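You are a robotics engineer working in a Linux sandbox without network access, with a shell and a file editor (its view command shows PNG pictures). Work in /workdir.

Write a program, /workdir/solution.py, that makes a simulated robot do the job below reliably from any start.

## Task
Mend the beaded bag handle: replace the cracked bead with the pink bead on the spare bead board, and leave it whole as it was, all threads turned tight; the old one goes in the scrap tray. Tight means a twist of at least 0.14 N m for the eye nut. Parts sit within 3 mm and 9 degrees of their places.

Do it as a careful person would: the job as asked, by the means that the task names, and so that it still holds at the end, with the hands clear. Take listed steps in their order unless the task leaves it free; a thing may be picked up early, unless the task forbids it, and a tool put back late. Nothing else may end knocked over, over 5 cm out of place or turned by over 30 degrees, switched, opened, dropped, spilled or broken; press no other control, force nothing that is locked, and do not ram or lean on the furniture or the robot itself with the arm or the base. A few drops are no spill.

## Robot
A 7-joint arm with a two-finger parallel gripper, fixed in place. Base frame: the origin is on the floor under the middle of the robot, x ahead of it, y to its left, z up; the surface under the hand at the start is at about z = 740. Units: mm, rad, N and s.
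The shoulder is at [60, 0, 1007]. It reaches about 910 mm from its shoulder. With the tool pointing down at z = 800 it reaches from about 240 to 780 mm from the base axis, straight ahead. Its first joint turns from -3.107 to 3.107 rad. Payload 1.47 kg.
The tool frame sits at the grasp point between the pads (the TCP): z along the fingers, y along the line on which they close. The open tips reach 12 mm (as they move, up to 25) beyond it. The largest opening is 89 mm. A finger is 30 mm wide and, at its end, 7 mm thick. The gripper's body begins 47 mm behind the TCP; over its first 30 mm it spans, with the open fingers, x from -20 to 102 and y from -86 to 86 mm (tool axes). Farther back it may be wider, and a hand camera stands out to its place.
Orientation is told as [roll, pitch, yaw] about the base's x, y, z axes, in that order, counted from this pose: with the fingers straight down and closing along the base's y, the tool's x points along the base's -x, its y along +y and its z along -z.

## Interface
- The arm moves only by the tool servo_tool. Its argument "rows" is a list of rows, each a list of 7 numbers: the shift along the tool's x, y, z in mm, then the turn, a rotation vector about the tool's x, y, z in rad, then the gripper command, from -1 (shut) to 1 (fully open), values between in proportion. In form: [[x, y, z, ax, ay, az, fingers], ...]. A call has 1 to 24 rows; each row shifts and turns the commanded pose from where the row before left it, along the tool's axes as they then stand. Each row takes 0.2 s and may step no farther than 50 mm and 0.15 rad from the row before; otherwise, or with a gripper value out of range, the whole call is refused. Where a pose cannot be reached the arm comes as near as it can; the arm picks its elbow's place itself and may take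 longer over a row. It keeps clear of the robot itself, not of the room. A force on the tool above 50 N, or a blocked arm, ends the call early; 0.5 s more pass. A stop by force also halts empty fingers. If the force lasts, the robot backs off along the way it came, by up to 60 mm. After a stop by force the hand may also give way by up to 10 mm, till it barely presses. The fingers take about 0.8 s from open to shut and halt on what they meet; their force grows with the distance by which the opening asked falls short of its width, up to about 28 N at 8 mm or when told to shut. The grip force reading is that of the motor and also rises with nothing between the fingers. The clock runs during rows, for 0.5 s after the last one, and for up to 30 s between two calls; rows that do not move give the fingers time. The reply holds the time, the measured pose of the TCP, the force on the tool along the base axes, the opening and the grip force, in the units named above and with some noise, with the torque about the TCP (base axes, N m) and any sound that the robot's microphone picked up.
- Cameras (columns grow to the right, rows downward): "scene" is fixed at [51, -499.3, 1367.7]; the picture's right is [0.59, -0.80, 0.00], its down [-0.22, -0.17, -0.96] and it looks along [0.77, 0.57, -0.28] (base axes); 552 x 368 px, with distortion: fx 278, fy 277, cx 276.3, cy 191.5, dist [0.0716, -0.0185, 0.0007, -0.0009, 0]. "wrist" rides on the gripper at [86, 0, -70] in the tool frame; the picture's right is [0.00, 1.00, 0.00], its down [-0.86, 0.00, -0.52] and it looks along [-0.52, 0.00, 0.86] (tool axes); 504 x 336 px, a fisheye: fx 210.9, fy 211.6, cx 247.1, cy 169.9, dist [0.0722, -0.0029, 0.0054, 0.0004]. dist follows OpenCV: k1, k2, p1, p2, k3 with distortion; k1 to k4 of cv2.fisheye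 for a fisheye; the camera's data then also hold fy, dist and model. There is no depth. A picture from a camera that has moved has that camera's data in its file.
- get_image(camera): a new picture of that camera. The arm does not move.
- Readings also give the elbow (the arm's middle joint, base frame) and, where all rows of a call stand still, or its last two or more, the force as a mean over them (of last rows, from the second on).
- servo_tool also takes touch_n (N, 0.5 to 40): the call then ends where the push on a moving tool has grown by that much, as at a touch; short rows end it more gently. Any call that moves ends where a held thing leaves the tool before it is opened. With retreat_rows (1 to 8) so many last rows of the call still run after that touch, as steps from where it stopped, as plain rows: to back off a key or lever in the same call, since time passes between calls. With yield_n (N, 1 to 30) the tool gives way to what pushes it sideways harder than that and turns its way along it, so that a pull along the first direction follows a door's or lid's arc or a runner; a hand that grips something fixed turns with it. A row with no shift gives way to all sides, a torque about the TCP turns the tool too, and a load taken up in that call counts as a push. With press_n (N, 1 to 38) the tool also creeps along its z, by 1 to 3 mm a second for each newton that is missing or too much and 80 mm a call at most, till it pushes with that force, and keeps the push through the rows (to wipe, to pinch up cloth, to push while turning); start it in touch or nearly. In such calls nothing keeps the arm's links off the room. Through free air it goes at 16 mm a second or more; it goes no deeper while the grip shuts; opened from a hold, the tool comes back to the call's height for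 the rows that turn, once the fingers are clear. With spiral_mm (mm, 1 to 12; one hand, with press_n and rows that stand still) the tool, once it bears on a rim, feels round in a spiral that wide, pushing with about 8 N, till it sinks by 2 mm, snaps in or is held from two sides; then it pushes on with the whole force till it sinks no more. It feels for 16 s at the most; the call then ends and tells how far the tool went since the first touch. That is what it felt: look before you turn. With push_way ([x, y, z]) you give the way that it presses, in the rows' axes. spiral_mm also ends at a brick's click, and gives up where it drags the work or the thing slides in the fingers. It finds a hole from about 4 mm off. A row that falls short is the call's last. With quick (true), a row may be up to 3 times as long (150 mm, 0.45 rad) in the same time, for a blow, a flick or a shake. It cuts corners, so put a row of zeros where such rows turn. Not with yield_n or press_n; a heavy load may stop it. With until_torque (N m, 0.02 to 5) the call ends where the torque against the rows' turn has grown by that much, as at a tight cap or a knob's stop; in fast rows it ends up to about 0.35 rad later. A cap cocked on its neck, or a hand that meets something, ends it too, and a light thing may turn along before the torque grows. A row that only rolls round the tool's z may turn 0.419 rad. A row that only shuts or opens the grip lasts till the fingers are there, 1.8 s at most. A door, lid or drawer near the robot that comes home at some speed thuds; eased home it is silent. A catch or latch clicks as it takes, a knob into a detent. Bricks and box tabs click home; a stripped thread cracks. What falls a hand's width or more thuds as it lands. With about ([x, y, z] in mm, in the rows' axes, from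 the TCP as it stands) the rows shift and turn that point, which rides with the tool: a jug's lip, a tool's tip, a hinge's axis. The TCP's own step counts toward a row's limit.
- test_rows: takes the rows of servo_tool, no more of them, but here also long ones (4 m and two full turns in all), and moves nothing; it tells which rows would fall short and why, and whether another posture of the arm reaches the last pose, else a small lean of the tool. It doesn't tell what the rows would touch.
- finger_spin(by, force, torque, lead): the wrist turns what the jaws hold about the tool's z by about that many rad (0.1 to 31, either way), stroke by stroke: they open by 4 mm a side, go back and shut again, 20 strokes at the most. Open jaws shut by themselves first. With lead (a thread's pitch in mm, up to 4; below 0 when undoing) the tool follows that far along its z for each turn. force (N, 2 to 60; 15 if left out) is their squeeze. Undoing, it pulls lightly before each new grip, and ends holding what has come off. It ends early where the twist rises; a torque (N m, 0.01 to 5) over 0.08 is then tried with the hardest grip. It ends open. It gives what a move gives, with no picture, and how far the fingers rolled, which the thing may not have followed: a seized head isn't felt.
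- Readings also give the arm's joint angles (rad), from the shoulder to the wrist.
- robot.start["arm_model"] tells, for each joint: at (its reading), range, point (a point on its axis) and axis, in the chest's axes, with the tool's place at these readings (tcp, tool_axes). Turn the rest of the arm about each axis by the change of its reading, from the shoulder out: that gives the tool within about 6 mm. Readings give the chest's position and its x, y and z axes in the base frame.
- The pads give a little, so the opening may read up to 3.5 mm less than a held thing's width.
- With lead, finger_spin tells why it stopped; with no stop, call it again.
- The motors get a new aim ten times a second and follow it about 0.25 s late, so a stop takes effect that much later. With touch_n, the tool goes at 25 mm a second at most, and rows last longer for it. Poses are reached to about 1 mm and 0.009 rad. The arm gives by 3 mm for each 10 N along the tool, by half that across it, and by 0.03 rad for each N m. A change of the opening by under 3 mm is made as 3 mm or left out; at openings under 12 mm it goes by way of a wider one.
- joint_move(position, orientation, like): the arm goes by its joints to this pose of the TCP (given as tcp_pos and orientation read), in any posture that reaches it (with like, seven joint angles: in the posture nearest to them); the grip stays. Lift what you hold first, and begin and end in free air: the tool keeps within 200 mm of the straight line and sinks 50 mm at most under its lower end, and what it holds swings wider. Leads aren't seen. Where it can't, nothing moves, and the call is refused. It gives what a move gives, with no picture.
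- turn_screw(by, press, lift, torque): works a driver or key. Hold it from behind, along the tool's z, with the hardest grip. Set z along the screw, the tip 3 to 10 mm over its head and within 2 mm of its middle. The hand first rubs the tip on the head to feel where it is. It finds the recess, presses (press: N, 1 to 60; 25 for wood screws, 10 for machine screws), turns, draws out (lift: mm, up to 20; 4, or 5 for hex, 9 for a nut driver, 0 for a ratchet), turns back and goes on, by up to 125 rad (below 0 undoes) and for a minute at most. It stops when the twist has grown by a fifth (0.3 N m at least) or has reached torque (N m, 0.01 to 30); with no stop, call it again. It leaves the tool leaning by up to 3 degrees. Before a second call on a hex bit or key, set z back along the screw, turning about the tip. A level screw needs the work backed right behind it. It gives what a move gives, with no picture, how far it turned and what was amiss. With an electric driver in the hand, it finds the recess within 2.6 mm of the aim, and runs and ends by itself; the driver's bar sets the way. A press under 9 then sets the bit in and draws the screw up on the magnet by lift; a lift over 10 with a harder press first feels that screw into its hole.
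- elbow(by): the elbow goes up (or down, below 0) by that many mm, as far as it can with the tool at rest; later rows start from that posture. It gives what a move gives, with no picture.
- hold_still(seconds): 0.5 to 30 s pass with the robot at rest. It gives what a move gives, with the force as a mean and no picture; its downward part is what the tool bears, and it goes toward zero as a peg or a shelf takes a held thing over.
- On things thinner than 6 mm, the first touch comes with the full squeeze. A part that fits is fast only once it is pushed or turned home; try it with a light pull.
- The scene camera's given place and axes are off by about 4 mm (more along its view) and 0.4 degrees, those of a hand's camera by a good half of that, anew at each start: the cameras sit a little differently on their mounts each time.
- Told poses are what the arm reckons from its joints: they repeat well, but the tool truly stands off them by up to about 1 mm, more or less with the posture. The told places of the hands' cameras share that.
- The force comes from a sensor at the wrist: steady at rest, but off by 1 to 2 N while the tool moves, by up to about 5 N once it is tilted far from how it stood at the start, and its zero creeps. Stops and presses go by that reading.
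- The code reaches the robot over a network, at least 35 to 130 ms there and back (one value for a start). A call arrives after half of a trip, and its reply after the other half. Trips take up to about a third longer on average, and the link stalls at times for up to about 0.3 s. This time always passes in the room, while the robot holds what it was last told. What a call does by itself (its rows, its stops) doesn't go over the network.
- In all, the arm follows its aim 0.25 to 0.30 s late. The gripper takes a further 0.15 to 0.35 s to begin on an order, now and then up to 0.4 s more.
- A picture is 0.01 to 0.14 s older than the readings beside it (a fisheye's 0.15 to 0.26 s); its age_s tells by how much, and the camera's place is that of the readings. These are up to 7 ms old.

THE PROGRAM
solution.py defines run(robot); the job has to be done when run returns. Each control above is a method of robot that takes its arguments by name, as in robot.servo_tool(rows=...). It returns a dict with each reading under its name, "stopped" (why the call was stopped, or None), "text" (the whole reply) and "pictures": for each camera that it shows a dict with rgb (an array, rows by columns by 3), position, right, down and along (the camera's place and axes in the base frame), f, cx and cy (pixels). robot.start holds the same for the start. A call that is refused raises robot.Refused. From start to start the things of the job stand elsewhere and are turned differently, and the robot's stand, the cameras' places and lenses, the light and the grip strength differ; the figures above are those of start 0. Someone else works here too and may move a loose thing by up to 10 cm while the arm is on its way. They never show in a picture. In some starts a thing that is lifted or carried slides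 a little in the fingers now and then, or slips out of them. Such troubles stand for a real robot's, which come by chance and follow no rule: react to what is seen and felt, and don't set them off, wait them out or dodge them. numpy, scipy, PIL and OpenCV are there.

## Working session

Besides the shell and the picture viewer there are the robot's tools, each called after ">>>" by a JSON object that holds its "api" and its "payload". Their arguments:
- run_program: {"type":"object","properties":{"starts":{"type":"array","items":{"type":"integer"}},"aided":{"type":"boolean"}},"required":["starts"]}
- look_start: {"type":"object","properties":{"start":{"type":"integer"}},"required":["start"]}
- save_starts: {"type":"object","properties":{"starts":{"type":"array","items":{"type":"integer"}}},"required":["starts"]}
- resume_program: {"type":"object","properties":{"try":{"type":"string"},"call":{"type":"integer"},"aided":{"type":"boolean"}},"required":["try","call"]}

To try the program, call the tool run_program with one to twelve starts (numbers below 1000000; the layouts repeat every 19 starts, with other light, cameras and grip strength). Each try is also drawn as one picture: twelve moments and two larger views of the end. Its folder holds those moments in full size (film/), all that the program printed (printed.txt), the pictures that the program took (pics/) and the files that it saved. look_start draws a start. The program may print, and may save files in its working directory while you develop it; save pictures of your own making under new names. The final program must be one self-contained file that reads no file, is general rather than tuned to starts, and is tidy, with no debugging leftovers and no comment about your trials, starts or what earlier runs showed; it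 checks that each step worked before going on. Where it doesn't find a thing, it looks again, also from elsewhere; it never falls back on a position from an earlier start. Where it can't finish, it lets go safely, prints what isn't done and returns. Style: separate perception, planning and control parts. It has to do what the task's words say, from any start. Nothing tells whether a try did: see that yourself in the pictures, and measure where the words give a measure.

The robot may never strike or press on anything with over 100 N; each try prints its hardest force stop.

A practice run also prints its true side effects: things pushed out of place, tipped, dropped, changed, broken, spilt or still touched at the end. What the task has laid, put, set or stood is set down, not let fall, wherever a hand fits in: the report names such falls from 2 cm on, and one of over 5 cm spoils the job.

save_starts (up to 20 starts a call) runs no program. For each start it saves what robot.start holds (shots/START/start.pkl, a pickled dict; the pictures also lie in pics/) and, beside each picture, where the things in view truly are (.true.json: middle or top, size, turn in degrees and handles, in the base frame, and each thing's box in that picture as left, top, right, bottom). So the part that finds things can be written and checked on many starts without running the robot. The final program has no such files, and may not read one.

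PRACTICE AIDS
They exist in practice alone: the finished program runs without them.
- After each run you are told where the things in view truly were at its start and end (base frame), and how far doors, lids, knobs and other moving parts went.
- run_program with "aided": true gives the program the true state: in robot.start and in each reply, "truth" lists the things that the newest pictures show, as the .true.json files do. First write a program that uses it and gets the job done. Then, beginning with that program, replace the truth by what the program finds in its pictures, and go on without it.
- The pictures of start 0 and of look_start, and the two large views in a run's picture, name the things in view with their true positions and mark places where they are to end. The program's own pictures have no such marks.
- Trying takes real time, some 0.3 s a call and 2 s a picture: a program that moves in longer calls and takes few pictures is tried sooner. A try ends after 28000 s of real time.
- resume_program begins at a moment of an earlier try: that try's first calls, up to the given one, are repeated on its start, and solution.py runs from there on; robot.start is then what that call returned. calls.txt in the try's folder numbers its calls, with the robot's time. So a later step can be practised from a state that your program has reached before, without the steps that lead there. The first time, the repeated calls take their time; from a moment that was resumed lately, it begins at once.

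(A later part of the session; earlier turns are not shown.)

View /tmp/ends039.png

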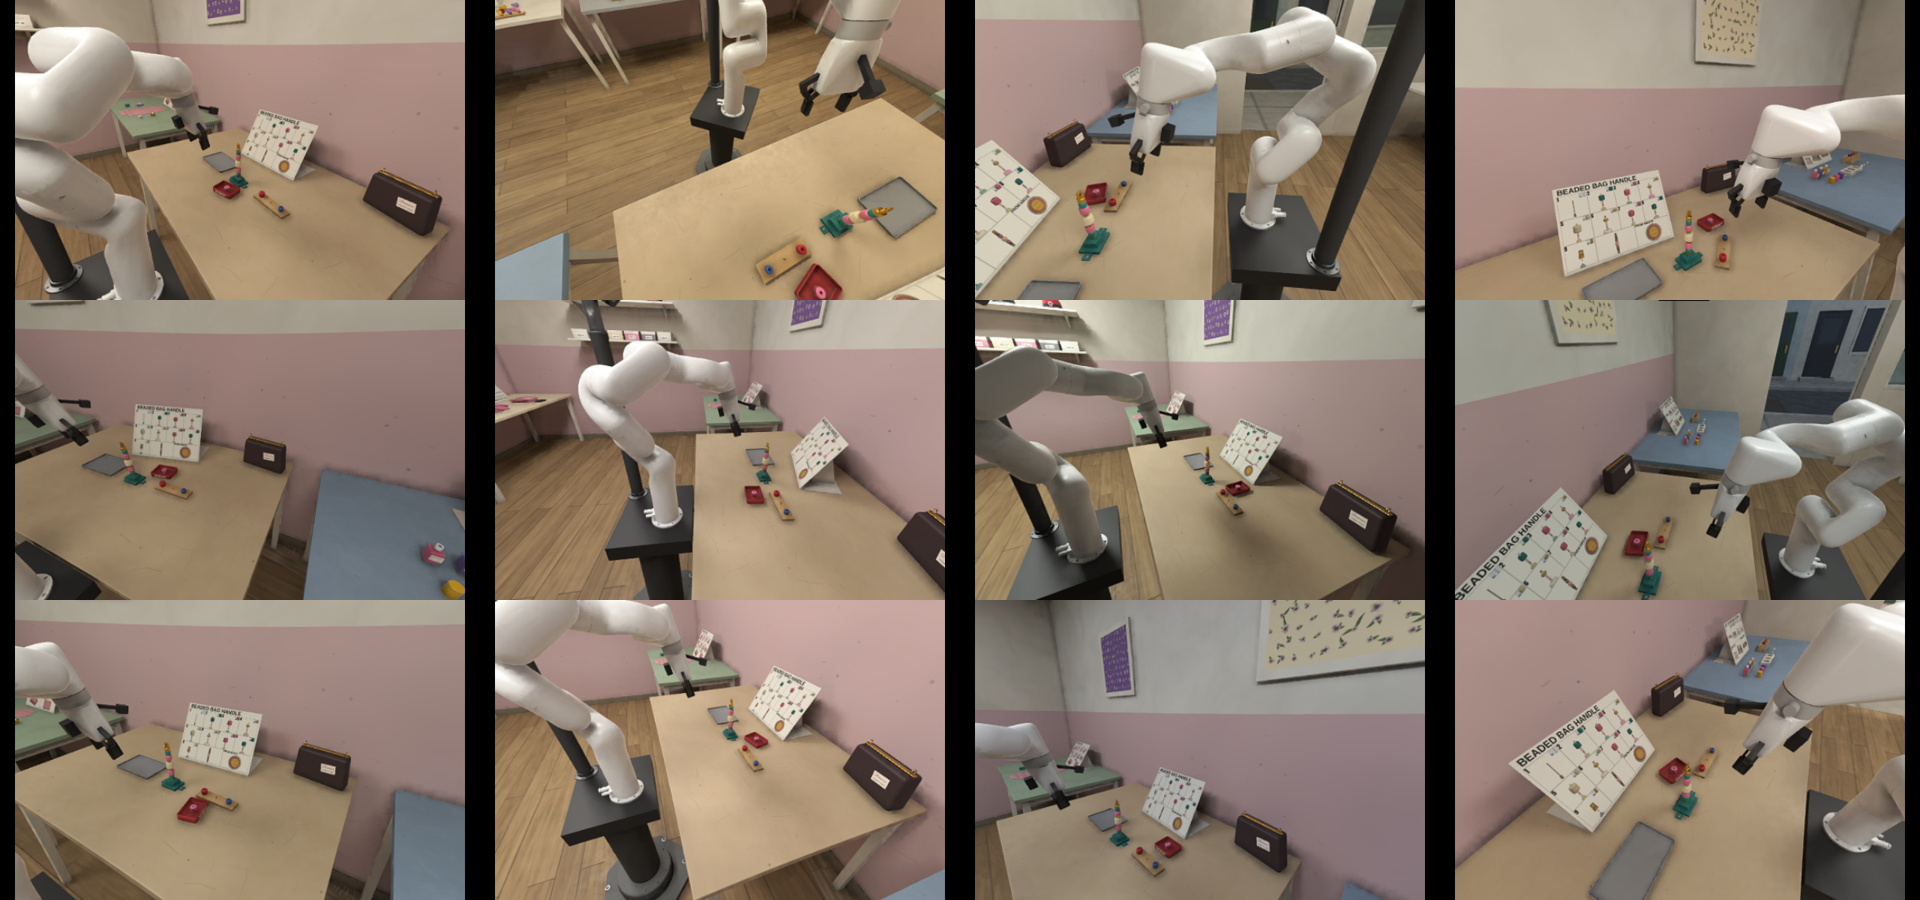

